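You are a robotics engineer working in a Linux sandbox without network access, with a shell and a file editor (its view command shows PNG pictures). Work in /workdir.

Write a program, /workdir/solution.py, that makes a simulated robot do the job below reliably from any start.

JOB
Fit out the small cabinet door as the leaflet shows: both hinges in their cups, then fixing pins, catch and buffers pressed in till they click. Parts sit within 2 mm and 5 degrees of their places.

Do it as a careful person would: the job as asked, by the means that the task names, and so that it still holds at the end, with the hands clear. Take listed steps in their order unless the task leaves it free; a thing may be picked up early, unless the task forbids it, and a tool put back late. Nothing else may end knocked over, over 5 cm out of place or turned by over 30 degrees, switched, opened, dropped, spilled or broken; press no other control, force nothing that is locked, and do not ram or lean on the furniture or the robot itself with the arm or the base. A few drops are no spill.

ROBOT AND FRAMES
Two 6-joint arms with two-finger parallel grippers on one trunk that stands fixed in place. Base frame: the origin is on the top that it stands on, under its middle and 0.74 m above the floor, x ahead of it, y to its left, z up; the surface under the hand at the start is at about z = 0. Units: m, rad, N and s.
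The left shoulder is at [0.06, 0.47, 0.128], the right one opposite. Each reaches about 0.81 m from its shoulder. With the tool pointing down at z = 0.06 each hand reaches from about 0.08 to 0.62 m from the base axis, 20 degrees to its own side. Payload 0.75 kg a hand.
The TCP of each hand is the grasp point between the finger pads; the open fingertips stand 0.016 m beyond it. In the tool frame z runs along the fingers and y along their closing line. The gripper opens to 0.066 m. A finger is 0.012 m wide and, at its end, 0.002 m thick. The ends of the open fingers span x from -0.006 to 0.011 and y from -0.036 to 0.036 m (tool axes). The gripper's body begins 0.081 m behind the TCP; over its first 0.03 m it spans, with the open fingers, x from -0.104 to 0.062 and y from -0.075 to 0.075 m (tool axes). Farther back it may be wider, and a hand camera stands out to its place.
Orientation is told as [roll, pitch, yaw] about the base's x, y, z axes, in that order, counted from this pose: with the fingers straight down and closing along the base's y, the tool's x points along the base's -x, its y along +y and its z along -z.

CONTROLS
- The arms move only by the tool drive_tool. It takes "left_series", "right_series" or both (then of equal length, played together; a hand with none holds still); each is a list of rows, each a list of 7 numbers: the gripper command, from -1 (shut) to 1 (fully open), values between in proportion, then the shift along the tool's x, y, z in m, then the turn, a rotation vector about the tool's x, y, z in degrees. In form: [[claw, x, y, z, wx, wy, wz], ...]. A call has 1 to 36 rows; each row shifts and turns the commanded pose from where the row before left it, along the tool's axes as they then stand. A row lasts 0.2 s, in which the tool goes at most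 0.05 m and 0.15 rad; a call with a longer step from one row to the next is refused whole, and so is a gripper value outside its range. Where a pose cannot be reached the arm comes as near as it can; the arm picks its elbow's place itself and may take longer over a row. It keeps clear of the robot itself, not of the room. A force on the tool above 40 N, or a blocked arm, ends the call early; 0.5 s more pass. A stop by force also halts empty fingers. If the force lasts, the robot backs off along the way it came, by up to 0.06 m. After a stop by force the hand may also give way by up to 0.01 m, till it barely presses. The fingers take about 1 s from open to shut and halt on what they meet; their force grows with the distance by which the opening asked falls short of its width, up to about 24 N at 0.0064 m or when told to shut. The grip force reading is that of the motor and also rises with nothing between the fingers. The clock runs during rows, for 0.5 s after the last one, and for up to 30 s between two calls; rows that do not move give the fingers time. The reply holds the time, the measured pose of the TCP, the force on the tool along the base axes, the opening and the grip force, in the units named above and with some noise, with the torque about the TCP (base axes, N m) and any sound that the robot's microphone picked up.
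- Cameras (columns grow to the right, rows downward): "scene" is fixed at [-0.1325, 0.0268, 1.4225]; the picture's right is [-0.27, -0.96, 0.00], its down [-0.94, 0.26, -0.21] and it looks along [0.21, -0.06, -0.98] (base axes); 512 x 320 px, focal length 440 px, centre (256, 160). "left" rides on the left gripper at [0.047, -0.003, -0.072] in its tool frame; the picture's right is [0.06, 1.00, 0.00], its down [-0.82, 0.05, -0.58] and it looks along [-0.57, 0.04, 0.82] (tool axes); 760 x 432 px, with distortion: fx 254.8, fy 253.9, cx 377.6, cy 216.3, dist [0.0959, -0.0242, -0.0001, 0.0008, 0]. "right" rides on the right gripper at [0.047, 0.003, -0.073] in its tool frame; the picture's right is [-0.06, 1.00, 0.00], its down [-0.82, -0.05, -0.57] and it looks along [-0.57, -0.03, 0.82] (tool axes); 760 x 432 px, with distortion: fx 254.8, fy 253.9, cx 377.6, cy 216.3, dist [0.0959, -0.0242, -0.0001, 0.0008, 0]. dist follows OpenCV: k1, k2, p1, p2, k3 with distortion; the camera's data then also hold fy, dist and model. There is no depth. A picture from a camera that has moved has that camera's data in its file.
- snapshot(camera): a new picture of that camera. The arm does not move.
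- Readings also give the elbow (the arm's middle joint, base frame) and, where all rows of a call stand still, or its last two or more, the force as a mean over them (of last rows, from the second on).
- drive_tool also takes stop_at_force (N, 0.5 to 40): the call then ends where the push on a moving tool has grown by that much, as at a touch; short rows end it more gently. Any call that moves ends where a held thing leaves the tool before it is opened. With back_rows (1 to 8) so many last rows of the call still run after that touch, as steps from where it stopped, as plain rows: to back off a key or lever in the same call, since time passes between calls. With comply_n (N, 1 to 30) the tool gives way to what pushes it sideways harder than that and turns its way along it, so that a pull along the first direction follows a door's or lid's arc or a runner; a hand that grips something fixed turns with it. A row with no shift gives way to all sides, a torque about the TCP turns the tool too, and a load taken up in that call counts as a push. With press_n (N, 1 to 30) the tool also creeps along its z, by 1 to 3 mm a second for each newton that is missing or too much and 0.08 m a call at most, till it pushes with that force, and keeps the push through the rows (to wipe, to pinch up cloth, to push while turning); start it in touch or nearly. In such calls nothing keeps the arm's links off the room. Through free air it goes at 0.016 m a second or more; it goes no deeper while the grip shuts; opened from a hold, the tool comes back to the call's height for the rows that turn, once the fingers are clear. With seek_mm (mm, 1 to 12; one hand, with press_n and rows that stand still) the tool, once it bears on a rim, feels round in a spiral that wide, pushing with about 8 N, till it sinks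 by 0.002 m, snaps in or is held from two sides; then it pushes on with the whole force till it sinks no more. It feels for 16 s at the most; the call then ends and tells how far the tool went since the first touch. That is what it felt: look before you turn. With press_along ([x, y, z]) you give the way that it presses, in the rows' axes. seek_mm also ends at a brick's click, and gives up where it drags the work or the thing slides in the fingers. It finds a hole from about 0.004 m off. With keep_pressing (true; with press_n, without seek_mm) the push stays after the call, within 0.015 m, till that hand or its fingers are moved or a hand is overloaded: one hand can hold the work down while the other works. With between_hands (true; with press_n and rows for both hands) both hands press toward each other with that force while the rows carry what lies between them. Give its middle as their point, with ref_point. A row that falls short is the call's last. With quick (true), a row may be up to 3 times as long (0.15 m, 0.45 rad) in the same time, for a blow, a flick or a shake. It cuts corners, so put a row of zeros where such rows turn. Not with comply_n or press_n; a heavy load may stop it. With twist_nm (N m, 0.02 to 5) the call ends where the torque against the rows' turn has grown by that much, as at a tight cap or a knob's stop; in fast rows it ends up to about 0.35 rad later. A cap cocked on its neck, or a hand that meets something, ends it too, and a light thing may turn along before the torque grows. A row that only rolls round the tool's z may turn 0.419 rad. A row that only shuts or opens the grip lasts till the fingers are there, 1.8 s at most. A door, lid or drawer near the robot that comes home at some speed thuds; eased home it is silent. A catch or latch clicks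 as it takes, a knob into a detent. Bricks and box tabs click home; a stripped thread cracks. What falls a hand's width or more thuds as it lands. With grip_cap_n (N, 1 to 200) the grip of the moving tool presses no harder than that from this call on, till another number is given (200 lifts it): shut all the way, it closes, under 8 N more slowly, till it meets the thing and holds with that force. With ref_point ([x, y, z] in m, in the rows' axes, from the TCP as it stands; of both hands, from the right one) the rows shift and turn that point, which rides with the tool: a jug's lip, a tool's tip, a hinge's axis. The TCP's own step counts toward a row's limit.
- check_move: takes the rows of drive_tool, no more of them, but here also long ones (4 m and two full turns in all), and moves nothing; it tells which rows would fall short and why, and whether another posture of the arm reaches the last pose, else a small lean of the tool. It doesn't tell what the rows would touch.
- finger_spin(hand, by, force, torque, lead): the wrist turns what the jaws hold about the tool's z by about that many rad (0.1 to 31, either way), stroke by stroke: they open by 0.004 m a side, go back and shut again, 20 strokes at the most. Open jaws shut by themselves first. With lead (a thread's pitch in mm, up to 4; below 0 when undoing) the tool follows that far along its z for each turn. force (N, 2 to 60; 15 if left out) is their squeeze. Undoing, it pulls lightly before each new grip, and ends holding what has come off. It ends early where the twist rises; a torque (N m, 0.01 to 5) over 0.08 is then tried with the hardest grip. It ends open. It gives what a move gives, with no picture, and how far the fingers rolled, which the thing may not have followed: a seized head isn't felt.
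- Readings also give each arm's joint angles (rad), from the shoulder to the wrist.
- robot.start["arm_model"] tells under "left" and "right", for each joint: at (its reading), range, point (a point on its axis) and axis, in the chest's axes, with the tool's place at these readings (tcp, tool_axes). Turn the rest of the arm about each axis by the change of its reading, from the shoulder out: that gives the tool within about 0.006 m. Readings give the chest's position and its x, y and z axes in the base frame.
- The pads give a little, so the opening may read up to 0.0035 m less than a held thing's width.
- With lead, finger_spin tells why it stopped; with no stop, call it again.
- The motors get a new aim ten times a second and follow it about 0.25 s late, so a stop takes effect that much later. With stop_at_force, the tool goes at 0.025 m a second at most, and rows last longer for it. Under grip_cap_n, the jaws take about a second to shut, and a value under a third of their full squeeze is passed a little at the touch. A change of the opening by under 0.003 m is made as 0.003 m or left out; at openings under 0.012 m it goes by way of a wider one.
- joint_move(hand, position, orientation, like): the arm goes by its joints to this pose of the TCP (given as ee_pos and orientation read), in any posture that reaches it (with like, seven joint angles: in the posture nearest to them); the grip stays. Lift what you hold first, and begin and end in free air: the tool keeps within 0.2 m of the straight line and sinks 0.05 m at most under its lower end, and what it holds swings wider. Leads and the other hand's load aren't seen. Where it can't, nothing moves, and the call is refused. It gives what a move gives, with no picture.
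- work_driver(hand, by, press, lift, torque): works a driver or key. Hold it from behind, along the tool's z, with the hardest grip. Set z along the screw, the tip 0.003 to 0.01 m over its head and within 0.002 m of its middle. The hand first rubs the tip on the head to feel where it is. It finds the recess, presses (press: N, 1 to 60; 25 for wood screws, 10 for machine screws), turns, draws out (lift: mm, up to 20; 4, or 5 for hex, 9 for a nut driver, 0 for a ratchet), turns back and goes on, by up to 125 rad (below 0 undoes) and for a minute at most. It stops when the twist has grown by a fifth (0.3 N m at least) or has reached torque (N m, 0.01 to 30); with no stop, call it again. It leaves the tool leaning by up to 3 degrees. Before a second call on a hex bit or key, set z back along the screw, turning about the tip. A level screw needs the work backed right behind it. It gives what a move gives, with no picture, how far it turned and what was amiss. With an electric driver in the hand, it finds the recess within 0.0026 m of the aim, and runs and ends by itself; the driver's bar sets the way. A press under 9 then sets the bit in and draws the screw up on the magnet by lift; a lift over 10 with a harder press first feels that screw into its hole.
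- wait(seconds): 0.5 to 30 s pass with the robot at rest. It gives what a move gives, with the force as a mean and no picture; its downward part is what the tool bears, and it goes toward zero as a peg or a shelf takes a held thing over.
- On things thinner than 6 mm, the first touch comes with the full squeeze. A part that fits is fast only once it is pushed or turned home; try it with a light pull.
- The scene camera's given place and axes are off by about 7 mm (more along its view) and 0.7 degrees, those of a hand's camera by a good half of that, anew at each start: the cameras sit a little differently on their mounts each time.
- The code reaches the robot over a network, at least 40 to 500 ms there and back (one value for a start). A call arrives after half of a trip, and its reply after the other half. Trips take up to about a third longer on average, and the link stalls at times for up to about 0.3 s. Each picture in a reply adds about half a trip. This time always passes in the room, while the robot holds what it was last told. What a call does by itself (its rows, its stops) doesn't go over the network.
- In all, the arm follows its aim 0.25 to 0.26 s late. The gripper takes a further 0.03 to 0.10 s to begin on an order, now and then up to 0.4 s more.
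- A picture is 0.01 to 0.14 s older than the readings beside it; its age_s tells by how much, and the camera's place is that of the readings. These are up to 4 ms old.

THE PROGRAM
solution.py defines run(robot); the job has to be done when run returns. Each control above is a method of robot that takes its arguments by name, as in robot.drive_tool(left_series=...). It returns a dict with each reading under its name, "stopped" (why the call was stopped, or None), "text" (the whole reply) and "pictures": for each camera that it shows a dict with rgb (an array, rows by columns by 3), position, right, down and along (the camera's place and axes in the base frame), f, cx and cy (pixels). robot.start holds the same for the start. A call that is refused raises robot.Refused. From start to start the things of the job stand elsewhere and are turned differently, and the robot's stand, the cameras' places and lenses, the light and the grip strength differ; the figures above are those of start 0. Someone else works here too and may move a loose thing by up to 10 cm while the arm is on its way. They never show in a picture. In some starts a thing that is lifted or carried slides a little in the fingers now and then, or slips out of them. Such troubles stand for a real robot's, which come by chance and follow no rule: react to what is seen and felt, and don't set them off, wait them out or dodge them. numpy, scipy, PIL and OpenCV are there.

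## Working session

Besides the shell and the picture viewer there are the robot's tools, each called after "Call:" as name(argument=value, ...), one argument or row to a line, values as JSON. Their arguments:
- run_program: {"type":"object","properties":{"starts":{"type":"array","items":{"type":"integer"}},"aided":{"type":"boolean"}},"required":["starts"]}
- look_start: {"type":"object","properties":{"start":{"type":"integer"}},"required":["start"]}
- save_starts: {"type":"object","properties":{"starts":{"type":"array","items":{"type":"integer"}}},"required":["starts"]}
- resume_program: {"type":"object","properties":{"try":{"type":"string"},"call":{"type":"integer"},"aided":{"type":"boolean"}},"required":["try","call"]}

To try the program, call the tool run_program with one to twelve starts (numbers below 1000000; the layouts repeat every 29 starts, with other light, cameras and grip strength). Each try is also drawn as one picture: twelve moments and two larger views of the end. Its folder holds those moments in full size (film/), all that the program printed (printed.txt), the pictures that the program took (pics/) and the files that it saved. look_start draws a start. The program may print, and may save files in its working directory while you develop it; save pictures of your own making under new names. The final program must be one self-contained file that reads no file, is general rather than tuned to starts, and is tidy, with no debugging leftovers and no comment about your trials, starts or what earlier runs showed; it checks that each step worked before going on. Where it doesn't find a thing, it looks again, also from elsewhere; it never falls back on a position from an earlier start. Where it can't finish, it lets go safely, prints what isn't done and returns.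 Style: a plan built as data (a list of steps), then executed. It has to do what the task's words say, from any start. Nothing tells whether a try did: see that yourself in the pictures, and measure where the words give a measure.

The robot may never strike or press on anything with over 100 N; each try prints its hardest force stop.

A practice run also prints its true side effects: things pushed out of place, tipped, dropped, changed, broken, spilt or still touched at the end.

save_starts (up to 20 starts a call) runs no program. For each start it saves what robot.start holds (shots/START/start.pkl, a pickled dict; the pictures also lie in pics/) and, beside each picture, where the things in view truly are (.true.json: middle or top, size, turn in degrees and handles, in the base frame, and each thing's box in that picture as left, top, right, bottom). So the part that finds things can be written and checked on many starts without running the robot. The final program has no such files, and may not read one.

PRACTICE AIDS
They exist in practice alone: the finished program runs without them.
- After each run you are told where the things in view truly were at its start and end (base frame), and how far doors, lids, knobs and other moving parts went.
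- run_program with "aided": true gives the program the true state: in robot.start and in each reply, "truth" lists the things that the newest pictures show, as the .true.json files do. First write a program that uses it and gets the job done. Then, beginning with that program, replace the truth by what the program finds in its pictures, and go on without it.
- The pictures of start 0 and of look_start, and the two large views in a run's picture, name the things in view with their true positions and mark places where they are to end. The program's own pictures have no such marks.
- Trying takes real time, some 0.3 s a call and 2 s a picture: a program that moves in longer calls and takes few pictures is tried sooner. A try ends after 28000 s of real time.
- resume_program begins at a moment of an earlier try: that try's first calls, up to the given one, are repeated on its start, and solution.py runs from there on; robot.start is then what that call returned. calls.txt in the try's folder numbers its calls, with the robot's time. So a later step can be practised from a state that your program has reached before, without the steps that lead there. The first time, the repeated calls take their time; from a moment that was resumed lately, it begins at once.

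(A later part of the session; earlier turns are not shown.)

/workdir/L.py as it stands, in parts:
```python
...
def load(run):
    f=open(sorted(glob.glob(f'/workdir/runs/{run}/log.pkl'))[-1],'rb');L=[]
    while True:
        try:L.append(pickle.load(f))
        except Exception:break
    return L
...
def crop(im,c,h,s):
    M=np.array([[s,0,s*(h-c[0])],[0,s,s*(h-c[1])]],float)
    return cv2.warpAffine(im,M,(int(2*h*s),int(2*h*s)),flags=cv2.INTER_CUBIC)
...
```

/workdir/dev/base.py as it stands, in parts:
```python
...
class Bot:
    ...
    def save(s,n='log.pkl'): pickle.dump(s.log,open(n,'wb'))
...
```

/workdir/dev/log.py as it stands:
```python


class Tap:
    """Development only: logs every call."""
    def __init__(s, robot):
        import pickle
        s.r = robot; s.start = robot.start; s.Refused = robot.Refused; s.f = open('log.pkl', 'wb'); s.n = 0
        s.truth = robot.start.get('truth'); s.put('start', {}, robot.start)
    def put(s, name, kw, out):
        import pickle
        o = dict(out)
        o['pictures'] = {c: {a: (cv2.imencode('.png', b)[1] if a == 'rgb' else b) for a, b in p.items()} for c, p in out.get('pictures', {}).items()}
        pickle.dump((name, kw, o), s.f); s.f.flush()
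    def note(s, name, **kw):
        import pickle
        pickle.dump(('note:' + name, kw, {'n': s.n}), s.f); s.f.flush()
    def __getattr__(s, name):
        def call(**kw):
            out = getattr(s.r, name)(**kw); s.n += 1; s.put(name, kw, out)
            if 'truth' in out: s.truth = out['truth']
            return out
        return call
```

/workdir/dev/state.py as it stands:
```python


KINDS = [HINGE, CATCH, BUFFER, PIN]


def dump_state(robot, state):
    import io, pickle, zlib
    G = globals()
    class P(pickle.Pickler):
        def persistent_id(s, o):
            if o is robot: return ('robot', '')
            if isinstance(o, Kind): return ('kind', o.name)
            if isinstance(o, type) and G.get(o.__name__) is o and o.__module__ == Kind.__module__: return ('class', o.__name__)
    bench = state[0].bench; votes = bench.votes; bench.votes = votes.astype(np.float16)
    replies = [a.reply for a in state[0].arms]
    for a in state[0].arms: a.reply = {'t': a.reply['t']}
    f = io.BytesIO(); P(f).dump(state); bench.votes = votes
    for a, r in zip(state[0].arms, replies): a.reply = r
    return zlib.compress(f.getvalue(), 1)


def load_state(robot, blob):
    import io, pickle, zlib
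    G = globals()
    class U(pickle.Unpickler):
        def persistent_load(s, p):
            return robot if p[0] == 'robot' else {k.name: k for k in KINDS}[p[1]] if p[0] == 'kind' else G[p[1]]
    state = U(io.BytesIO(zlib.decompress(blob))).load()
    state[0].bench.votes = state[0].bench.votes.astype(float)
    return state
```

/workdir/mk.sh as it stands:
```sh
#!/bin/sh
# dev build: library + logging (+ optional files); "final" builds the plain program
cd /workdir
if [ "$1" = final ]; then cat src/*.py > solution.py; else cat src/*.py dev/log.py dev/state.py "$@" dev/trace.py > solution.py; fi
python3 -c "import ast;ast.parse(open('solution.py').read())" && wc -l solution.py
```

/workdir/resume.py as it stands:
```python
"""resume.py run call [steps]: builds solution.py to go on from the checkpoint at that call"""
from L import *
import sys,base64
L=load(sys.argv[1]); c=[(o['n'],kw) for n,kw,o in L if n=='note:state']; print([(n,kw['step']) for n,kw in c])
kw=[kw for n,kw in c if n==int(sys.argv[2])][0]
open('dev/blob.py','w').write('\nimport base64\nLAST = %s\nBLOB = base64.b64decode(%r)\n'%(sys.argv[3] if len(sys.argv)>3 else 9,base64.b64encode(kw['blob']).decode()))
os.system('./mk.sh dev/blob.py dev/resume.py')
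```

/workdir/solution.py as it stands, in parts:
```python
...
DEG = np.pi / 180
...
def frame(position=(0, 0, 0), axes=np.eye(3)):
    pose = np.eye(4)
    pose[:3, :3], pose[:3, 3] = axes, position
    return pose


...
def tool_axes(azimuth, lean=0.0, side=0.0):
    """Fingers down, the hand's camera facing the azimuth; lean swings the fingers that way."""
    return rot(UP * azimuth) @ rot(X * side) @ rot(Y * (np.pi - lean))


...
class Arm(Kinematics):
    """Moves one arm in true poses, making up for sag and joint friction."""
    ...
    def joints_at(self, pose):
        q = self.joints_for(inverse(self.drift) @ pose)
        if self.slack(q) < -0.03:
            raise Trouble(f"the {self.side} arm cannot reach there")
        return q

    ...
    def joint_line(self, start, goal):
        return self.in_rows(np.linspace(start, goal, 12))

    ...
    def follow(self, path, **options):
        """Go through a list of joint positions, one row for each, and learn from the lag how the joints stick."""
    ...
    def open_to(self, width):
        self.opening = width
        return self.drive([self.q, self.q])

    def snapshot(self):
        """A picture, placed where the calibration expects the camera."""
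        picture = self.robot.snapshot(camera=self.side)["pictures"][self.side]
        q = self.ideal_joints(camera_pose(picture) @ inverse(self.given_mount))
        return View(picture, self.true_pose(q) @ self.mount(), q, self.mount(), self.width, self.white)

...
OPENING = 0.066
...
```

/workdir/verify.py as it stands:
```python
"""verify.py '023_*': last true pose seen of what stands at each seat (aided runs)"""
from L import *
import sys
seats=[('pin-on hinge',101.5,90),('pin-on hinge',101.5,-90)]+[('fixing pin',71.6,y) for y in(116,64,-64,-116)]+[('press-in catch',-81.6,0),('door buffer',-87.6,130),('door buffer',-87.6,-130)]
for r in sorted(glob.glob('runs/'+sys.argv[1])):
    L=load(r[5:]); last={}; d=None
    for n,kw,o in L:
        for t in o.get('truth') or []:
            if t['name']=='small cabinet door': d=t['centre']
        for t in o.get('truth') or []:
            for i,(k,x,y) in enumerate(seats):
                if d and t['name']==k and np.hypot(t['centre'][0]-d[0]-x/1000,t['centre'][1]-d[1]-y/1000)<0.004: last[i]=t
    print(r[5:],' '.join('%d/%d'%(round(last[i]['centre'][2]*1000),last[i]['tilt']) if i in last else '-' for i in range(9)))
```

```bash
cd /workdir && python3 verify.py '034_*' | tail -30; python3 an32.py '034_*' | tail -30; df -h /workdir | tail -1; du -sh runs
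```

```text
034_start11612 21/1 21/1 19/0 19/1 19/1 19/0 21/0 19/0 19/0
034_start11613 22/1 21/1 19/0 19/0 19/1 20/0 21/0 19/0 19/0
034_start11614 22/0 22/0 19/0 19/1 19/0 19/0 21/0 19/0 19/0
034_start11615 22/1 22/0 19/0 19/0 19/1 19/0 21/0 19/0 19/0
034_start11616 22/0 22/0 19/0 19/0 19/0 19/0 21/0 19/0 19/0
034_start11617 21/2 22/1 20/0 19/0 19/1 19/0 21/0 19/0 19/0
034_start11618 22/1 22/0 19/0 19/0 19/0 19/0 21/0 19/0 19/0
034_start11619 22/0 22/0 20/0 19/0 19/0 19/0 21/0 19/0 19/0
034_start14502 22/0 21/1 19/0 19/0 19/1 20/0 21/0 19/0 19/0
034_start14505 21/1 22/0 19/0 19/1 19/0 19/1 21/0 19/0 19/0
034_start14507 22/0 21/1 19/0 19/0 19/1 19/1 21/0 19/0 19/0
034_start14510 22/1 21/1 19/0 19/0 20/2 19/1 21/0 19/0 19/0
034_start11612 stages {'hinge 1': 2} inserts {} presses {} noway 0 maxF 25 fetch 0.2946
034_start11613 stages {} inserts {} presses {} noway 9 maxF 18 fetch 0.0769
034_start11614 stages {} inserts {} presses {} noway 0 maxF 26 fetch 0.0725
034_start11615 stages {} inserts {} presses {} noway 0 maxF 23 fetch 0.5445
034_start11616 stages {'pin 4': 2} inserts {} presses {} noway 0 maxF 21 fetch 0.4116
034_start11617 stages {'pin 1': 2} inserts {} presses {} noway 0 maxF 25 fetch 0.2894
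034_start11618 stages {} inserts {} presses {} noway 0 maxF 21 fetch 0.0802
034_start11619 stages {'pin 4': 2} inserts {} presses {} noway 1 maxF 18 fetch 0.05
034_start14502 stages {} inserts {} presses {} noway 3 maxF 20 fetch 0.1209
034_start14505 stages {'pin 1': 2} inserts {} presses {} noway 0 maxF 29 fetch 0.2561
034_start14507 stages {'catch': 2} inserts {} presses {} noway 13 maxF 22 fetch 0.1011
034_start14510 stages {} inserts {} presses {} noway 0 maxF 22 fetch 0.1602
click F ('pin', 'press') (48, [9.9, 11.11, 13.5, 15.39, 18.6])
click F ('catch', 'press') (12, [16.3, 17.75, 21.4, 25.52, 28.0])
click F ('buffer', 'press') (24, [9.6, 12.72, 15.95, 20.98, 24.6])
left hinge (24, [-1.9, -1.6, -1.15, -0.5, 0.9])
left pin (48, [-1.2, -0.9, -0.2, 1.1, 2.0])
left catch (12, [-1.7, -1.2, 0.3, 0.59, 1.3])
left buffer (24, [-1.1, -0.9, -0.35, 0.68, 0.9])
/dev/vda        252G   19G   63G  23% /
17G	runs
```

```bash
cd /workdir && ./mk.sh final && cp solution.py /tmp/final_a.py && grep -n -i "truth\|open(\|pickle\|import \|print(" solution.py; md5sum solution.py; python3 -c "print([s%29 for s in (40021,40055,40089)])"
```

```text
1953 solution.py
7:import copy
8:import itertools
9:import re
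10:from dataclasses import dataclass, replace
11:from functools import cache, cached_property
13:import cv2
14:import numpy as np
15:from scipy import ndimage
16:from scipy.spatial.transform import Rotation
1793:                print(trouble)
1926:                print(f"{step.name}: it is as deep as it should be, but no click was heard")
1939:                print(f"{step.name}: {trouble}")
1950:        print(trouble)
1953:    print("Not done: " + ", ".join(undone) if undone else "The door is fitted out.")
22945838b2cab6d7e3e8a65c95ae23b2  solution.py
[1, 6, 11]
```

Call:
run_program(
  starts=[20,21,22,23,24,25,26,27,28,40021,40055,40089],
)

```text
start 20: the program ran to its end; ended at 1219 s after 852 calls; force stops 0; side effects: none; picture: runs/035_start20/film.png
truly, at the start (base frame, m): pin-on hinge middle [0.117, 0.213, 0.015], turned -166.0 degrees; pin-on hinge middle [0.328, 0.259, 0.013], turned -38.0 degrees; fixing pin middle [0.399, -0.451, 0.006], turned 113.0 degrees; fixing pin middle [0.456, -0.276, 0.006], turned -149.0 degrees; fixing pin middle [0.439, -0.326, 0.006], turned 21.0 degrees; door buffer middle [0.445, -0.356, 0.008], turned -179.0 degrees; press-in catch middle [0.207, -0.45, 0.008], turned -174.0 degrees; fittings box leaflet middle [0.559, 0.82, 0.133], turned -90.0 degrees; small cabinet door middle [0.33, -0.025, 0.009], turned -90.0 degrees
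truly, at the end (base frame, m): pin-on hinge middle [0.432, 0.065, 0.022], turned -90.0 degrees; pin-on hinge middle [0.431, -0.114, 0.022], turned -89.0 degrees; fixing pin middle [0.402, -0.089, 0.019], turned -169.0 degrees; fixing pin middle [0.402, 0.091, 0.019], turned 156.0 degrees; fixing pin middle [0.402, 0.039, 0.019], turned -179.0 degrees; fixing pin middle [0.402, -0.141, 0.02], turned -71.0 degrees; door buffer middle [0.242, 0.106, 0.019], turned -26.0 degrees; door buffer middle [0.242, -0.154, 0.019], turned 5.0 degrees; press-in catch middle [0.248, -0.024, 0.021], turned -90.0 degrees; small cabinet door middle [0.33, -0.025, 0.009], turned -90.0 degrees
The door is fitted out.

start 21: the program ran to its end; ended at 1482 s after 913 calls; force stops 2, the hardest at 48 N; side effects: none; picture: runs/035_start21/film.png
truly, at the start (base frame, m): pin-on hinge middle [0.137, 0.291, 0.015], turned -116.0 degrees; pin-on hinge middle [0.407, 0.331, 0.015], turned 41.0 degrees; fixing pin middle [0.4, -0.241, 0.006], turned -153.0 degrees; door buffer middle [0.324, -0.198, 0.008], turned -136.0 degrees; door buffer middle [0.25, -0.218, 0.008], turned -15.0 degrees; press-in catch middle [0.348, -0.365, 0.008], turned -68.0 degrees; small cabinet door middle [0.28, 0.025, 0.009], turned -90.0 degrees; cabinet door leaflet middle [0.57, -0.026, 0.133], turned -91.0 degrees
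truly, at the end (base frame, m): pin-on hinge middle [0.381, 0.115, 0.022], turned -90.0 degrees; pin-on hinge middle [0.381, -0.065, 0.022], turned -90.0 degrees; fixing pin middle [0.351, -0.091, 0.019], turned -46.0 degrees; fixing pin middle [0.351, -0.039, 0.019], turned 59.0 degrees; door buffer middle [0.192, 0.155, 0.019], turned 67.0 degrees; press-in catch middle [0.198, 0.025, 0.021], turned -90.0 degrees; small cabinet door middle [0.28, 0.025, 0.009], turned -90.0 degrees
fixing pin 4: the pin does not come to lie right
The door is fitted out.

start 22: the program ran to its end; ended at 1468 s after 975 calls; force stops 0; side effects: none; picture: runs/035_start22/film.png
truly, at the start (base frame, m): pin-on hinge middle [0.139, 0.254, 0.015], turned -139.0 degrees; pin-on hinge middle [0.326, 0.449, 0.015], turned -171.0 degrees; fixing pin middle [0.324, -0.277, 0.006], turned 66.0 degrees; fixing pin middle [0.227, -0.406, 0.006], turned 71.0 degrees; press-in catch middle [0.227, -0.291, 0.008], turned 105.0 degrees; cabinet door leaflet middle [0.506, 0.118, 0.133], turned -90.0 degrees; fittings box leaflet middle [0.508, 0.87, 0.133], turned -90.0 degrees
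truly, at the end (base frame, m): pin-on hinge middle [0.382, 0.115, 0.021], turned -90.0 degrees; pin-on hinge middle [0.382, -0.065, 0.022], turned -90.0 degrees; fixing pin middle [0.352, -0.09, 0.019], turned -134.0 degrees; fixing pin middle [0.352, -0.039, 0.019], turned 89.0 degrees; door buffer middle [0.192, 0.155, 0.019], turned 14.0 degrees; door buffer middle [0.193, -0.105, 0.019], turned -16.0 degrees; press-in catch middle [0.199, 0.025, 0.021], turned -90.0 degrees; cabinet door leaflet middle [0.506, 0.118, 0.133], turned -90.0 degrees; small cabinet door middle [0.281, 0.025, 0.009], turned -90.0 degrees
hinge 1: the hinge has moved
fixing pin 4: the left arm was stopped on its way
the pin slipped out of the fingers
The door is fitted out.

start 23: the program ran to its end; ended at 1289 s after 879 calls; force stops 0; side effects: none; picture: runs/035_start23/film.png
truly, at the start (base frame, m): pin-on hinge middle [0.481, 0.247, 0.015], turned -121.0 degrees; pin-on hinge middle [0.151, 0.272, 0.015], turned -112.0 degrees; fixing pin middle [0.08, -0.148, 0.006], turned 167.0 degrees; door buffer middle [0.235, -0.446, 0.008], turned 99.0 degrees; door buffer middle [0.389, -0.207, 0.008], turned -74.0 degrees; press-in catch middle [0.375, -0.389, 0.008], turned 178.0 degrees; small cabinet door middle [0.33, -0.025, 0.009], turned -90.0 degrees; cabinet door leaflet middle [0.602, -0.086, 0.133], turned -95.0 degrees
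truly, at the end (base frame, m): pin-on hinge middle [0.431, -0.115, 0.021], turned -89.0 degrees; pin-on hinge middle [0.431, 0.065, 0.022], turned -90.0 degrees; fixing pin middle [0.402, 0.091, 0.02], turned 0.0 degrees; fixing pin middle [0.401, -0.09, 0.02], turned -177.0 degrees; fixing pin middle [0.401, -0.142, 0.019], turned -124.0 degrees; fixing pin middle [0.402, 0.038, 0.019], turned -120.0 degrees; door buffer middle [0.242, -0.155, 0.019], turned 39.0 degrees; door buffer middle [0.242, 0.105, 0.019], turned -42.0 degrees; press-in catch middle [0.248, -0.025, 0.021], turned -91.0 degrees; small cabinet door middle [0.33, -0.025, 0.009], turned -90.0 degrees
The door is fitted out.

start 24: the program ran to its end; ended at 1531 s after 925 calls; force stops 0; side effects: none; picture: runs/035_start24/film.png
truly, at the start (base frame, m): pin-on hinge middle [0.413, 0.203, 0.015], turned -164.0 degrees; fixing pin middle [0.189, -0.382, 0.006], turned -145.0 degrees; fixing pin middle [0.332, -0.204, 0.006], turned -22.0 degrees; door buffer middle [0.194, -0.059, 0.008], turned 129.0 degrees; press-in catch middle [0.325, -0.462, 0.008], turned 147.0 degrees; fittings box leaflet middle [0.558, 0.82, 0.133], turned -90.0 degrees; small cabinet door middle [0.33, -0.025, 0.009], turned -90.0 degrees
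truly, at the end (base frame, m): pin-on hinge middle [0.431, 0.065, 0.022], turned -90.0 degrees; pin-on hinge middle [0.432, -0.115, 0.022], turned -90.0 degrees; fixing pin middle [0.402, -0.141, 0.019], turned 180.0 degrees; fixing pin middle [0.402, -0.089, 0.019], turned 137.0 degrees; fixing pin middle [0.402, 0.091, 0.019], turned 151.0 degrees; fixing pin middle [0.402, 0.039, 0.019], turned -90.0 degrees; door buffer middle [0.242, -0.155, 0.019], turned 59.0 degrees; door buffer middle [0.242, 0.105, 0.019], turned 60.0 degrees; press-in catch middle [0.248, -0.025, 0.021], turned -90.0 degrees; small cabinet door middle [0.33, -0.025, 0.009], turned -90.0 degrees
hinge 2: something keeps the fingers from the hinge
The door is fitted out.

start 25: the program ran to its end; ended at 1183 s after 887 calls; force stops 0; side effects: none; picture: runs/035_start25/film.png
truly, at the start (base frame, m): pin-on hinge middle [0.083, 0.314, 0.015], turned 165.0 degrees; pin-on hinge middle [0.291, 0.374, 0.015], turned 70.0 degrees; fixing pin middle [0.406, -0.419, 0.006], turned 63.0 degrees; fixing pin middle [0.301, -0.479, 0.006], turned -85.0 degrees; door buffer middle [0.368, -0.448, 0.008], turned -163.0 degrees; press-in catch middle [0.396, -0.325, 0.008], turned 40.0 degrees; small cabinet door middle [0.33, -0.025, 0.009], turned -90.0 degrees; cabinet door leaflet middle [0.623, 0.064, 0.133], turned -91.0 degrees
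truly, at the end (base frame, m): pin-on hinge middle [0.431, -0.115, 0.022], turned -90.0 degrees; pin-on hinge middle [0.432, 0.064, 0.021], turned -91.0 degrees; fixing pin middle [0.402, 0.091, 0.019], turned -164.0 degrees; fixing pin middle [0.402, -0.089, 0.019], turned 106.0 degrees; fixing pin middle [0.401, -0.141, 0.019], turned -45.0 degrees; fixing pin middle [0.402, 0.039, 0.019], turned 164.0 degrees; door buffer middle [0.242, -0.155, 0.019], turned -45.0 degrees; door buffer middle [0.242, 0.105, 0.019], turned -15.0 degrees; press-in catch middle [0.248, -0.025, 0.021], turned -90.0 degrees; small cabinet door middle [0.33, -0.025, 0.009], turned -90.0 degrees
The door is fitted out.

start 26: the program ran to its end; ended at 1601 s after 862 calls; force stops 0; side effects: none; picture: runs/035_start26/film.png
truly, at the start (base frame, m): pin-on hinge middle [0.161, 0.248, 0.015], turned -153.0 degrees; pin-on hinge middle [0.277, 0.351, 0.013], turned -114.0 degrees; fixing pin middle [0.342, -0.179, 0.006], turned -117.0 degrees; fixing pin middle [0.385, -0.253, 0.006], turned -19.0 degrees; fixing pin middle [0.44, -0.338, 0.006], turned -1.0 degrees; door buffer middle [0.309, -0.161, 0.008], turned -90.0 degrees; press-in catch middle [0.151, -0.199, 0.008], turned 68.0 degrees; small cabinet door middle [0.28, 0.025, 0.009], turned -90.0 degrees; cabinet door leaflet middle [0.533, -0.08, 0.133], turned -95.0 degrees
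truly, at the end (base frame, m): pin-on hinge middle [0.382, 0.115, 0.021], turned -90.0 degrees; pin-on hinge middle [0.381, -0.065, 0.022], turned -90.0 degrees; fixing pin middle [0.352, -0.091, 0.019], turned -137.0 degrees; fixing pin middle [0.352, -0.039, 0.019], turned -149.0 degrees; door buffer middle [0.192, 0.155, 0.019], turned 29.0 degrees; press-in catch middle [0.198, 0.025, 0.021], turned -90.0 degrees; cabinet door leaflet middle [0.533, -0.08, 0.133], turned -95.0 degrees; small cabinet door middle [0.28, 0.025, 0.009], turned -90.0 degrees
The door is fitted out.

start 27: the program ran to its end; ended at 1267 s after 873 calls; force stops 0; side effects: none; picture: runs/035_start27/film.png
truly, at the start (base frame, m): pin-on hinge middle [0.048, 0.13, 0.015], turned 24.0 degrees; pin-on hinge middle [0.278, 0.43, 0.013], turned -52.0 degrees; fixing pin middle [0.331, -0.19, 0.006], turned -109.0 degrees; fixing pin middle [0.235, -0.27, 0.006], turned -24.0 degrees; press-in catch middle [0.103, -0.131, 0.008], turned 94.0 degrees; small cabinet door middle [0.28, 0.025, 0.009], turned -90.0 degrees; cabinet door leaflet middle [0.533, -0.013, 0.133], turned -81.0 degrees
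truly, at the end (base frame, m): pin-on hinge middle [0.382, 0.115, 0.022], turned -90.0 degrees; pin-on hinge middle [0.382, -0.065, 0.022], turned -90.0 degrees; fixing pin middle [0.352, -0.039, 0.019], turned 165.0 degrees; fixing pin middle [0.352, -0.091, 0.019], turned -146.0 degrees; door buffer middle [0.193, -0.106, 0.019], turned -16.0 degrees; door buffer middle [0.193, 0.154, 0.019], turned -46.0 degrees; press-in catch middle [0.199, 0.024, 0.021], turned -90.0 degrees; small cabinet door middle [0.281, 0.025, 0.009], turned -90.0 degrees
The door is fitted out.

start 28: the program ran to its end; ended at 1169 s after 861 calls; force stops 0; side effects: none; picture: runs/035_start28/film.png
truly, at the start (base frame, m): pin-on hinge middle [0.316, 0.236, 0.015], turned 70.0 degrees; pin-on hinge middle [0.146, 0.212, 0.015], turned 100.0 degrees; fixing pin middle [0.457, -0.399, 0.006], turned -9.0 degrees; door buffer middle [0.399, -0.269, 0.008], turned -78.0 degrees; press-in catch middle [0.393, -0.235, 0.008], turned 2.0 degrees; small cabinet door middle [0.33, -0.025, 0.009], turned -90.0 degrees; cabinet door leaflet middle [0.581, -0.089, 0.133], turned -89.0 degrees
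truly, at the end (base frame, m): pin-on hinge middle [0.432, 0.064, 0.021], turned -90.0 degrees; pin-on hinge middle [0.431, -0.115, 0.021], turned -90.0 degrees; fixing pin middle [0.402, -0.089, 0.019], turned 151.0 degrees; fixing pin middle [0.402, 0.039, 0.02], turned 155.0 degrees; fixing pin middle [0.402, 0.091, 0.02], turned 149.0 degrees; fixing pin middle [0.401, -0.141, 0.02], turned 175.0 degrees; door buffer middle [0.242, 0.105, 0.019], turned -1.0 degrees; door buffer middle [0.242, -0.155, 0.019], turned 35.0 degrees; press-in catch middle [0.248, -0.025, 0.021], turned -90.0 degrees; small cabinet door middle [0.33, -0.025, 0.009], turned -90.0 degrees; cabinet door leaflet middle [0.581, -0.089, 0.133], turned -89.0 degrees
The door is fitted out.

start 40021: the program ran to its end; ended at 1263 s after 857 calls; force stops 0; side effects: none; picture: runs/035_start40021/film.png
truly, at the start (base frame, m): pin-on hinge middle [0.181, 0.231, 0.015], turned 0.0 degrees; pin-on hinge middle [0.305, 0.244, 0.015], turned -118.0 degrees; fixing pin middle [0.354, -0.337, 0.006], turned 114.0 degrees; door buffer middle [0.152, -0.342, 0.008], turned -138.0 degrees; press-in catch middle [0.107, -0.164, 0.008], turned -69.0 degrees; cabinet door leaflet middle [0.544, 0.131, 0.133], turned -82.0 degrees; fittings box leaflet middle [0.508, 0.87, 0.133], turned -90.0 degrees
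truly, at the end (base frame, m): pin-on hinge middle [0.382, 0.115, 0.022], turned -90.0 degrees; pin-on hinge middle [0.382, -0.065, 0.022], turned -90.0 degrees; fixing pin middle [0.352, -0.039, 0.019], turned 119.0 degrees; fixing pin middle [0.352, -0.091, 0.019], turned -30.0 degrees; door buffer middle [0.193, 0.155, 0.019], turned 31.0 degrees; door buffer middle [0.193, -0.105, 0.019], turned -30.0 degrees; press-in catch middle [0.199, 0.025, 0.021], turned -90.0 degrees; cabinet door leaflet middle [0.544, 0.131, 0.133], turned -82.0 degrees; small cabinet door middle [0.281, 0.025, 0.009], turned -90.0 degrees
The door is fitted out.

start 40055: the program ran to its end; ended at 1529 s after 877 calls; force stops 0; side effects: none; picture: runs/035_start40055/film.png
truly, at the start (base frame, m): pin-on hinge middle [0.26, 0.289, 0.013], turned -9.0 degrees; fixing pin middle [0.343, -0.292, 0.006], turned 11.0 degrees; press-in catch middle [0.337, -0.403, 0.008], turned 39.0 degrees; small cabinet door middle [0.28, 0.025, 0.009], turned -90.0 degrees; cabinet door leaflet middle [0.539, -0.033, 0.133], turned -88.0 degrees
truly, at the end (base frame, m): pin-on hinge middle [0.382, -0.064, 0.021], turned -90.0 degrees; pin-on hinge middle [0.381, 0.116, 0.022], turned -90.0 degrees; fixing pin middle [0.352, 0.142, 0.02], turned -145.0 degrees; fixing pin middle [0.352, -0.09, 0.02], turned -148.0 degrees; fixing pin middle [0.352, -0.038, 0.019], turned 5.0 degrees; door buffer middle [0.192, 0.156, 0.019], turned -46.0 degrees; door buffer middle [0.192, -0.104, 0.019], turned 17.0 degrees; press-in catch middle [0.198, 0.026, 0.021], turned -90.0 degrees; small cabinet door middle [0.28, 0.026, 0.009], turned -90.0 degrees
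The door is fitted out.

start 40089: the program ran to its end; ended at 1224 s after 885 calls; force stops 0; side effects: none; picture: runs/035_start40089/film.png
truly, at the start (base frame, m): pin-on hinge middle [0.233, 0.358, 0.015], turned -57.0 degrees; pin-on hinge middle [0.109, 0.13, 0.015], turned 172.0 degrees; fixing pin middle [0.38, -0.204, 0.006], turned 35.0 degrees; fixing pin middle [0.429, -0.294, 0.006], turned -70.0 degrees; fixing pin middle [0.376, -0.347, 0.006], turned 175.0 degrees; fixing pin middle [0.378, -0.312, 0.006], turned -162.0 degrees; door buffer middle [0.276, -0.453, 0.007], turned 0.0 degrees; door buffer middle [0.208, -0.479, 0.008], turned -90.0 degrees; press-in catch middle [0.204, -0.421, 0.008], turned 88.0 degrees; small cabinet door middle [0.33, -0.025, 0.009], turned -90.0 degrees; cabinet door leaflet middle [0.584, -0.088, 0.133], turned -82.0 degrees
truly, at the end (base frame, m): pin-on hinge middle [0.431, -0.114, 0.021], turned -90.0 degrees; pin-on hinge middle [0.431, 0.066, 0.022], turned -90.0 degrees; fixing pin middle [0.401, 0.092, 0.019], turned 180.0 degrees; fixing pin middle [0.401, 0.04, 0.019], turned -119.0 degrees; fixing pin middle [0.402, -0.089, 0.019], turned 133.0 degrees; fixing pin middle [0.402, -0.141, 0.019], turned -50.0 degrees; door buffer middle [0.242, -0.155, 0.019], turned 119.0 degrees; door buffer middle [0.242, 0.105, 0.019], turned 17.0 degrees; press-in catch middle [0.248, -0.025, 0.021], turned -89.0 degrees; small cabinet door middle [0.33, -0.025, 0.009], turned -90.0 degrees; cabinet door leaflet middle [0.584, -0.088, 0.133], turned -82.0 degrees
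The door is fitted out.
```

View /workdir/runs/035_start21/film.png

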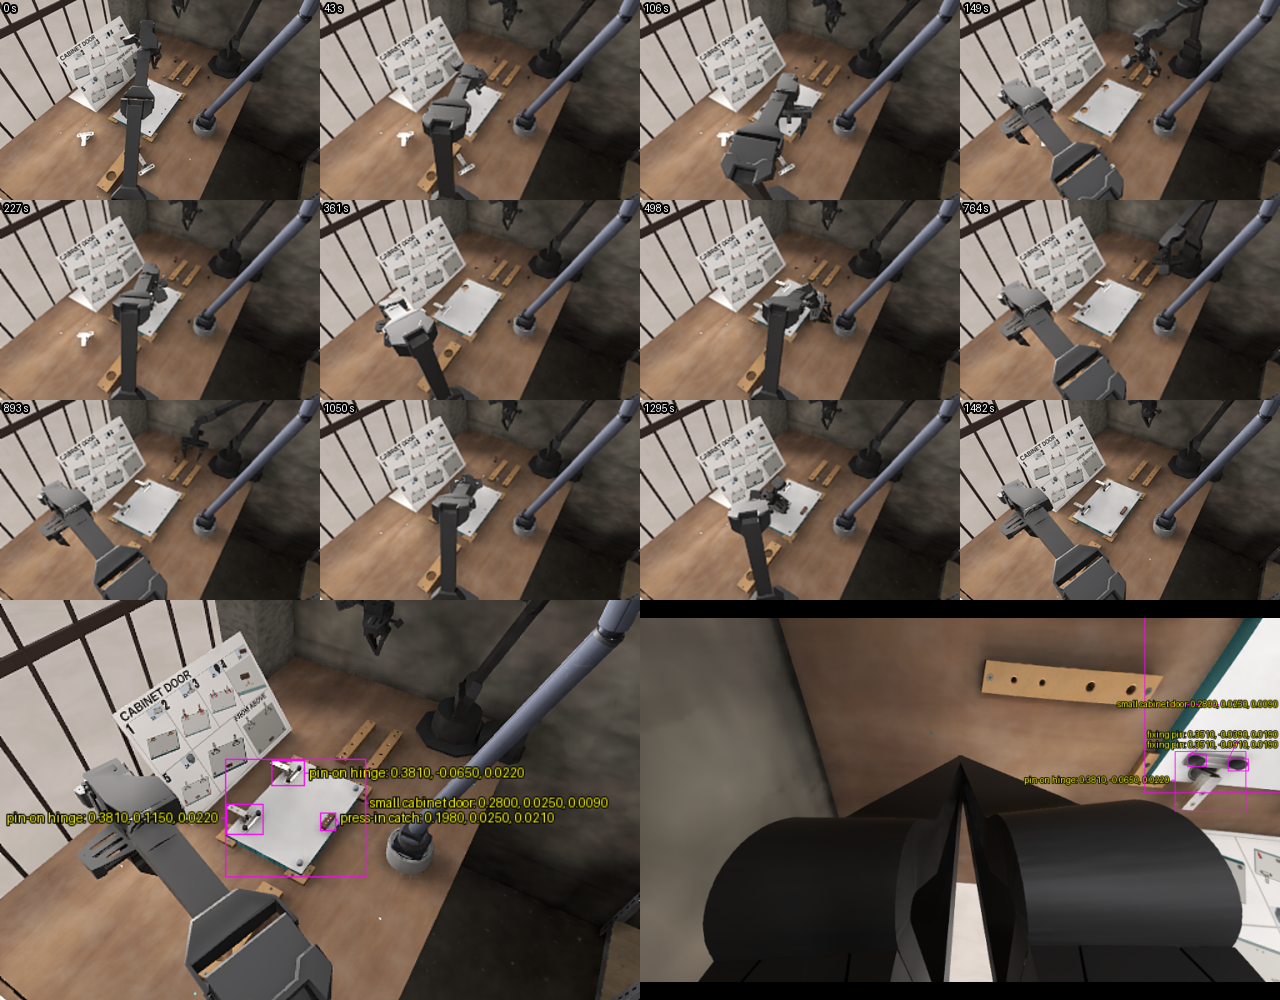

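```bash
cd /workdir && ls runs/035_start21 runs/035_start21/film; ls runs/035_start21/pics | wc -l; ls runs/035_start21/pics | tail -4; grep -n -i "force\|stop" runs/035_start21/calls.txt | grep -v "stop_at_force" | head; sed -n 1,4p runs/035_start21/calls.txt | cut -c1-250
```

```text
runs/035_start21:
calls.txt
film
film.png
pics
printed.txt
solution.py

runs/035_start21/film:
00_0s.png
01_43s.png
02_106s.png
03_149s.png
04_227s.png
05_361s.png
06_498s.png
07_764s.png
08_893s.png
09_1050s.png
10_1295s.png
11_1482s.png
290
958_right.json
958_right.png
960_right.json
960_right.png
1 3.7 s drive_tool
2 5.1 s drive_tool
3 7.5 s drive_tool
4 7.8 s snapshot
```

```bash
cd /workdir && python3 - <<'E'
from PIL import Image
import glob
im=Image.open(sorted(glob.glob('runs/035_start21/film/*'))[-1]); print(im.size)
E
cat runs/035_start21/pics/960_right.json | head -c 600; echo; ls runs/035_start21/pics | grep png | tr '\n' ' ' | sed 's/.png//g; s/_right/r/g; s/_left/l/g'; echo; wc -l runs/035_start21/calls.txt; awk '{print $4}' runs/035_start21/calls.txt | sort | uniq -c; awk 'NF>4' runs/035_start21/calls.txt | head
```

```text
(640, 400)
{"position": [0.1481, -0.1175, 0.1274], "right": [0.1325, 0.9689, 0.2091], "down": [0.8151, -0.2264, 0.5332], "along": [0.564, 0.0997, -0.8197], "f": 254.8, "cx": 377.6, "cy": 216.3, "fy": 253.9, "dist": [0.0959, -0.0242, -0.0001, 0.0008, 0], "model": "radial", "age_s": 0.039}
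000l 000r 000_scene 005l 006l 009l 011l 014l 017l 019l 022l 026l 030r 031r 034r 036r 039r 042r 044r 047r 051r 056l 059l 063l 066l 070l 073l 077l 080l 085l 088l 095r 099r 103r 106r 110r 113r 116r 120r 123r 126r 130r 136l 139l 144l 155l 169l 172l 178l 194l 203l 220l 222l 233l 236l 239l 243l 254l 265l 268l 276r 287r 292r 304r 306r 316r 321l 327r 332l 336l 349l 360l 365l 375l 380l 395l 397l 412r 415r 419r 430r 440r 448l 458l 461l 479l 481l 499l 504r 508r 512r 521r 530r 534r 545r 547r 561r 563r 579r 582r 599r 604r 617r 620r 634r 637r 641r 652r 661r 666l 671l 679l 688l 702r 704r 719r 723r 727r 739r 748r 752r 764r 769r 788l 790l 814r 817r 821r 832r 842r 851l 864l 872l 884l 886l 903r 906r 910r 920r 930r 934r 944r 948r 958r 960r 
913 runs/035_start21/calls.txt
    127 check_move
    644 drive_tool
    142 snapshot
```

```bash
cd /workdir && cat > an50.py <<'E'
"""crops of hinge 1 with its pins and of both buffers, from the last hand pictures that show them"""
import sys,glob,json,numpy as np
from PIL import Image,ImageDraw
def proj(c,p):
    d=np.array(p)-c['position']; z=d@c['along']; x=d@c['right']/z; y=d@c['down']/z; r=x*x+y*y
    g=1+r*(c['dist'][0]+r*c['dist'][1]); return np.array([x*g*c['f']+c['cx'],y*g*c['fy']+c['cy']]),z
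rows=[]
for run in sys.argv[1:]:
    pics=sorted(glob.glob(f'runs/{run}/pics/*_[lr]*.json'),key=lambda f:int(f.split('/')[-1].split('_')[0]))
    row=Image.new('RGB',(1280,200))
    for k,(name,p,n0) in enumerate([('hinge 1',(0.36,0.115,0.02),0.72),('hinge 1',(0.36,0.115,0.02),0.85),('buffer 2',(0.192,-0.105,0.02),0.95)]):
        best=None
        for f in pics[int(n0*len(pics)):]:
            c=json.load(open(f)); px,z=proj(c,p)
            if z>0.03 and 90<px[0]<670 and 45<px[1]<260:
                s=z+ (0.1 if abs(px[0]-378)<140 and px[1]>190 else 0)
                if best is None or s<best[0]: best=(s,f,px)
        if best:
            _,f,px=best; im=Image.open(f[:-4]+'png').crop((px[0]-106,px[1]-50,px[0]+106,px[1]+50)).resize((424,200),Image.LANCZOS)
            ImageDraw.Draw(im).text((3,3),f"{run} {name} {f.split('/')[-1][:-5]}",fill=(255,255,0)); row.paste(im,(426*k,0))
    rows.append(row)
m=Image.new('RGB',(1280,200*len(rows)))
for i,r in enumerate(rows): m.paste(r,(0,200*i))
m.save('v/m.png')
E
python3 an50.py 035_start21 035_start22 035_start26 035_start27 035_start40021 035_start40055
```

```text
(no output)
```

View /workdir/v/m.png

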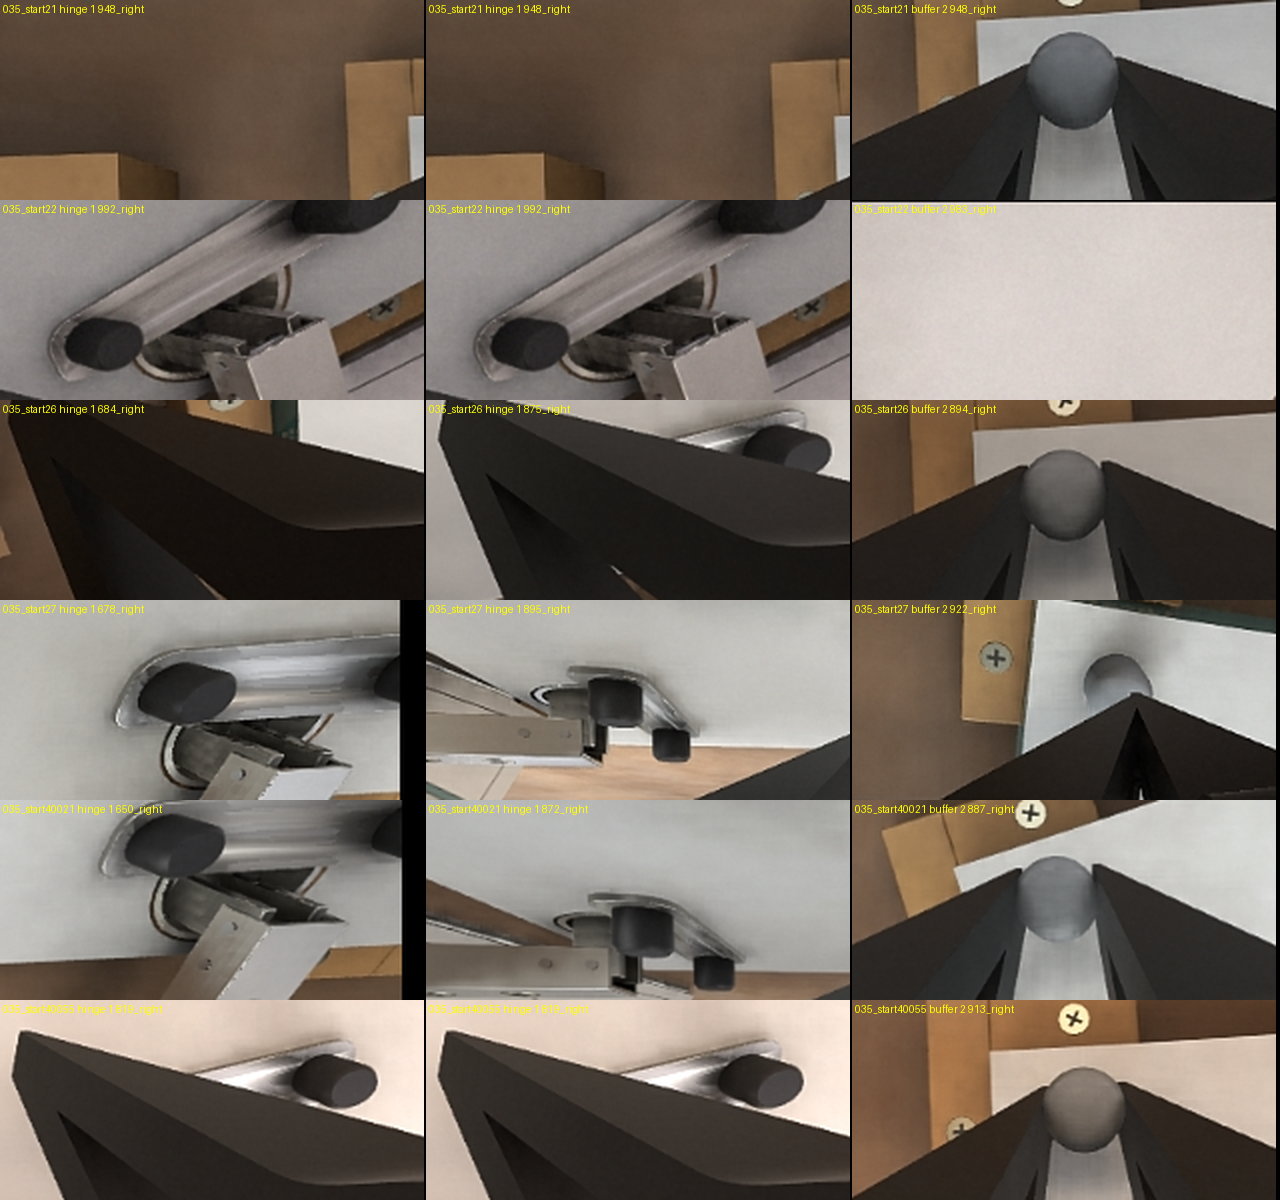

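```bash
cd /workdir && cat > dev/probe.py <<'E'


def run(robot):
    seen = {}
    for side in ("left", "right"):
        arm = Arm(robot, side)
        home = arm.q.copy()
        arm.open_to(OPENING)
        for place, az in (((0.24, 0.15, 0.15), 50), ((0.31, 0.15, 0.14), 50)):
            tool = frame(np.array(place) * [1, arm.outward, 1], tool_axes(-arm.outward * az * DEG))
            arm.follow(arm.joint_line(arm.q, arm.joints_at(tool)))
            for thing in robot.snapshot(camera=side)["truth"]:
                if "middle" in thing:
                    seen[(thing["name"], *np.round(thing["middle"][:2], 2))] = thing["middle"]
        arm.follow(arm.joint_line(arm.q, home))
    door = next(np.array(v) for k, v in seen.items() if k[0] == "small cabinet door")
    print("; ".join("%s %s" % (k[0].split()[-1], np.round((np.array(v) - door * [1, 1, 0]) * 1000).astype(int).tolist())
                    for k, v in sorted(seen.items()) if k[0].split()[-1] in ("hinge", "pin", "catch", "buffer")))
E
cat verify.py | head -30; cat src/*.py dev/probe.py > solution.py; for s in 21 22 26 27 40021 40055; do tail -1 runs/035_start$s/calls.txt; done
```

```text
"""verify.py '023_*': last true pose seen of what stands at each seat (aided runs)"""
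from L import *
import sys
seats=[('pin-on hinge',101.5,90),('pin-on hinge',101.5,-90)]+[('fixing pin',71.6,y) for y in(116,64,-64,-116)]+[('press-in catch',-81.6,0),('door buffer',-87.6,130),('door buffer',-87.6,-130)]
for r in sorted(glob.glob('runs/'+sys.argv[1])):
    L=load(r[5:]); last={}; d=None
    for n,kw,o in L:
        for t in o.get('truth') or []:
            if t['name']=='small cabinet door': d=t['centre']
        for t in o.get('truth') or []:
            for i,(k,x,y) in enumerate(seats):
                if d and t['name']==k and np.hypot(t['centre'][0]-d[0]-x/1000,t['centre'][1]-d[1]-y/1000)<0.004: last[i]=t
    print(r[5:],' '.join('%d/%d'%(round(last[i]['centre'][2]*1000),last[i]['tilt']) if i in last else '-' for i in range(9)))
913 1482.1 s drive_tool
975 1467.5 s drive_tool
862 1600.8 s drive_tool
873 1267.4 s drive_tool
857 1262.8 s drive_tool
877 1529.0 s drive_tool
```

```bash
cd /workdir && sed -i 's/"middle" in thing/"centre" in thing/; s/thing\["middle"\]/thing["centre"]/g' dev/probe.py && cat src/*.py dev/probe.py > solution.py && grep -n "centre" dev/probe.py
```

```text
13:                if "centre" in thing:
14:                    seen[(thing["name"], *np.round(thing["centre"][:2], 2))] = thing["centre"]
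```

Call:
resume_program(
  try="035_start21",
  call=913,
  aided=true,
)

```text
start 21: the program crashed; ended at 1482 s after 0 calls; force stops 2, the hardest at 48 N; side effects: none; picture: runs/036_start21/film.png
truly, at the start (base frame, m): pin-on hinge middle [0.137, 0.291, 0.015], turned -116.0 degrees; pin-on hinge middle [0.407, 0.331, 0.015], turned 41.0 degrees; fixing pin middle [0.4, -0.241, 0.006], turned -153.0 degrees; door buffer middle [0.324, -0.198, 0.008], turned -136.0 degrees; door buffer middle [0.25, -0.218, 0.008], turned -15.0 degrees; press-in catch middle [0.348, -0.365, 0.008], turned -68.0 degrees; small cabinet door middle [0.28, 0.025, 0.009], turned -90.0 degrees; cabinet door leaflet middle [0.57, -0.026, 0.133], turned -91.0 degrees
truly, at the end (base frame, m): pin-on hinge middle [0.381, 0.115, 0.022], turned -90.0 degrees; pin-on hinge middle [0.381, -0.065, 0.022], turned -90.0 degrees; fixing pin middle [0.351, -0.091, 0.019], turned -46.0 degrees; fixing pin middle [0.351, -0.039, 0.019], turned 59.0 degrees; door buffer middle [0.192, 0.155, 0.019], turned 67.0 degrees; door buffer middle [0.192, -0.105, 0.019], turned -45.0 degrees; press-in catch middle [0.198, 0.025, 0.021], turned -90.0 degrees; small cabinet door middle [0.28, 0.025, 0.009], turned -90.0 degrees
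Traceback (most recent call last):
  File "solution.py", line 1959, in run
    arm = Arm(robot, side)
  File "solution.py", line 226, in __init__
    self.given_mount = inverse(self.ideal_pose(self.q)) @ camera_pose(robot.start["pictures"][side])
                                                                      ~~~~~~~~~~~~~~~~~~~~~~~^^^^^^
KeyError: 'left'
```

```bash
cd /workdir && python3 - <<'E'
s=open('dev/probe.py').read()
s=s.replace('''        arm = Arm(robot, side)
''','''        robot.start["pictures"] = robot.snapshot(camera=side)["pictures"]
        arm = Arm(robot, side)
''')
open('dev/probe.py','w').write(s)
E
cat dev/resume.py | head -20; cat src/*.py dev/probe.py > solution.py
```

```text
def experiment(robot):
    f, plan = load_state(robot, BLOB)
    f.work_through(plan[:LAST])
    for arm in f.arms: f.park(arm)
    print("Not done:", ", ".join(step.name for step in plan if not step.done) or "nothing")
```

Call:
resume_program(
  try="035_start21",
  call=913,
  aided=true,
)

```text
start 21: the program ran to its end; ended at 1502 s after 14 calls; force stops 0; side effects: none; picture: runs/037_start21/film.png
truly, at the start (base frame, m): pin-on hinge middle [0.137, 0.291, 0.015], turned -116.0 degrees; pin-on hinge middle [0.407, 0.331, 0.015], turned 41.0 degrees; fixing pin middle [0.4, -0.241, 0.006], turned -153.0 degrees; door buffer middle [0.324, -0.198, 0.008], turned -136.0 degrees; door buffer middle [0.25, -0.218, 0.008], turned -15.0 degrees; press-in catch middle [0.348, -0.365, 0.008], turned -68.0 degrees; small cabinet door middle [0.28, 0.025, 0.009], turned -90.0 degrees; cabinet door leaflet middle [0.57, -0.026, 0.133], turned -91.0 degrees
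truly, at the end (base frame, m): pin-on hinge middle [0.381, 0.115, 0.022], turned -90.0 degrees; pin-on hinge middle [0.381, -0.065, 0.022], turned -90.0 degrees; fixing pin middle [0.351, -0.091, 0.019], turned -46.0 degrees; fixing pin middle [0.351, 0.141, 0.02], turned 0.0 degrees; fixing pin middle [0.351, -0.039, 0.019], turned 59.0 degrees; fixing pin middle [0.351, 0.089, 0.019], turned -139.0 degrees; press-in catch middle [0.198, 0.025, 0.021], turned -90.0 degrees; small cabinet door middle [0.28, 0.025, 0.009], turned -90.0 degrees
buffer [-88, -130, 19]; buffer [-88, 130, 19]; pin [71, -116, 19]; pin [71, -64, 19]; pin [71, 64, 19]; pin [71, 116, 20]; hinge [101, -90, 22]; hinge [101, 90, 22]; catch [-82, 0, 21]
```

```bash
cd /workdir && python3 - <<'E'
from PIL import Image,ImageDraw
import json,glob
names='504 508 512 521 530 534 545 547 561 563 579 582 599 604 617 620 634 637 641 652'.split()
m=Image.new('RGB',(380*4,216*5))
for k,n in enumerate(names):
    f=glob.glob(f'runs/035_start21/pics/{n}_*.png')[0]; c=json.load(open(f[:-3]+'json'))
    im=Image.open(f).resize((380,216),Image.LANCZOS); ImageDraw.Draw(im).text((3,3),f"{n} {[round(x*1000) for x in c['position']]}",fill=(255,255,0))
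    m.paste(im,(380*(k%4),216*(k//4)))
m.save('v/m.png')
E
```

```text
(no output)
```

View /workdir/v/m.png

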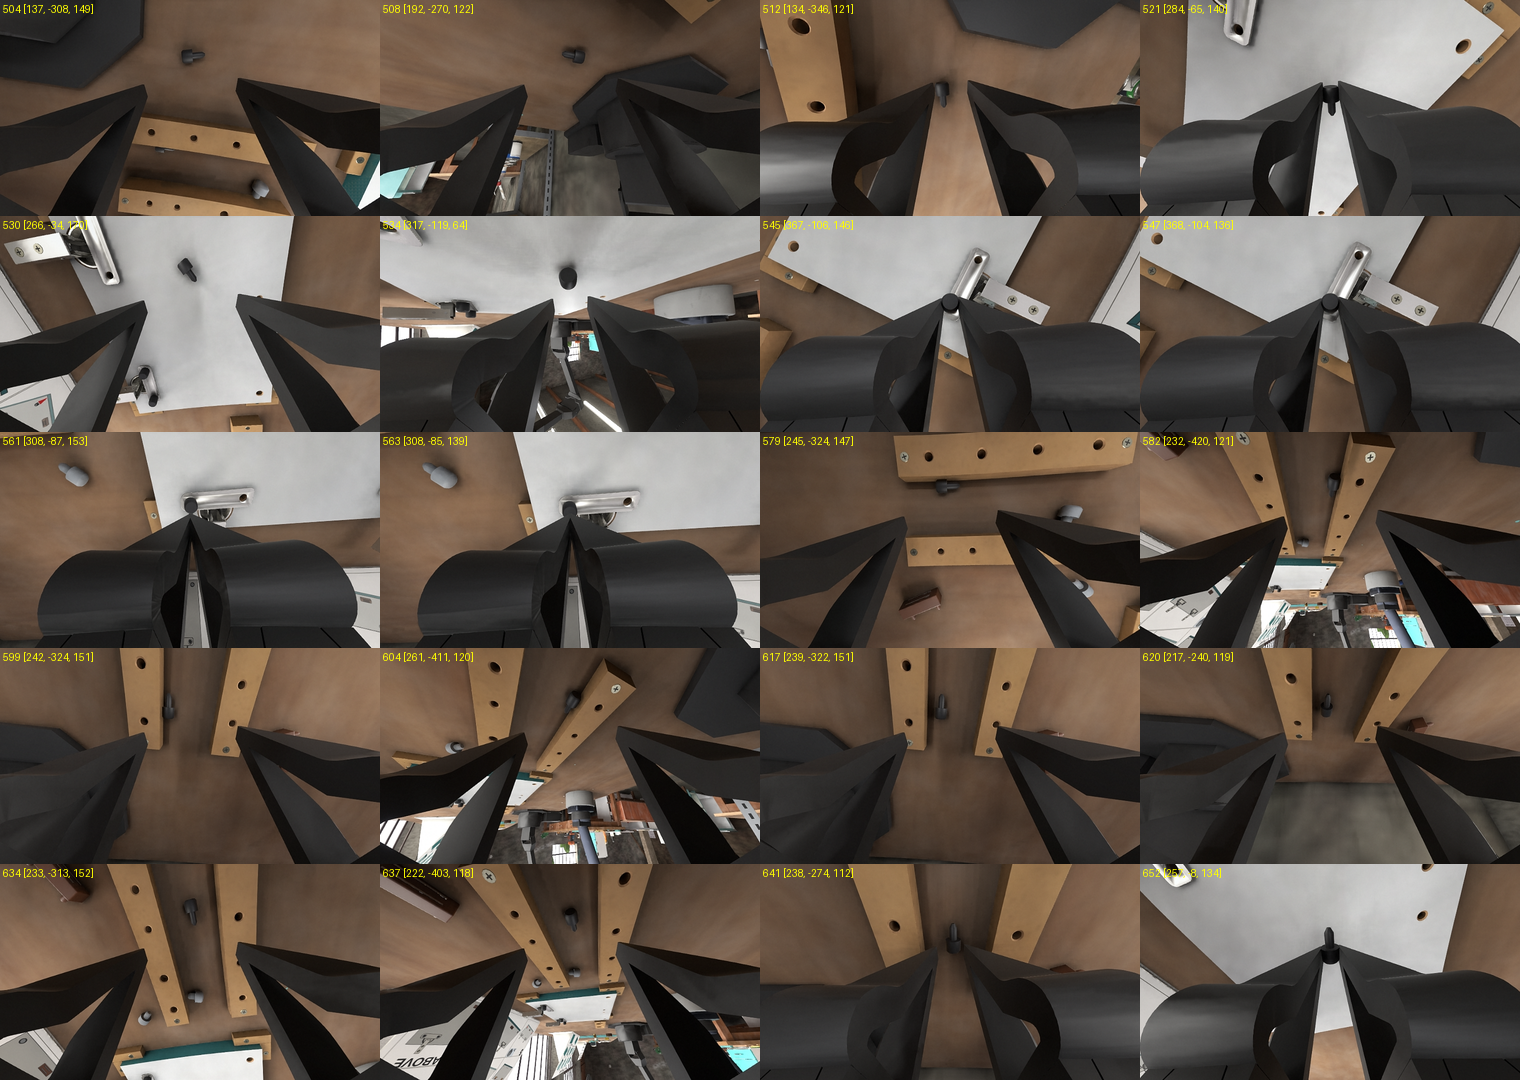

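```bash
cd /workdir && ./mk.sh
```

```text
2123 solution.py
```

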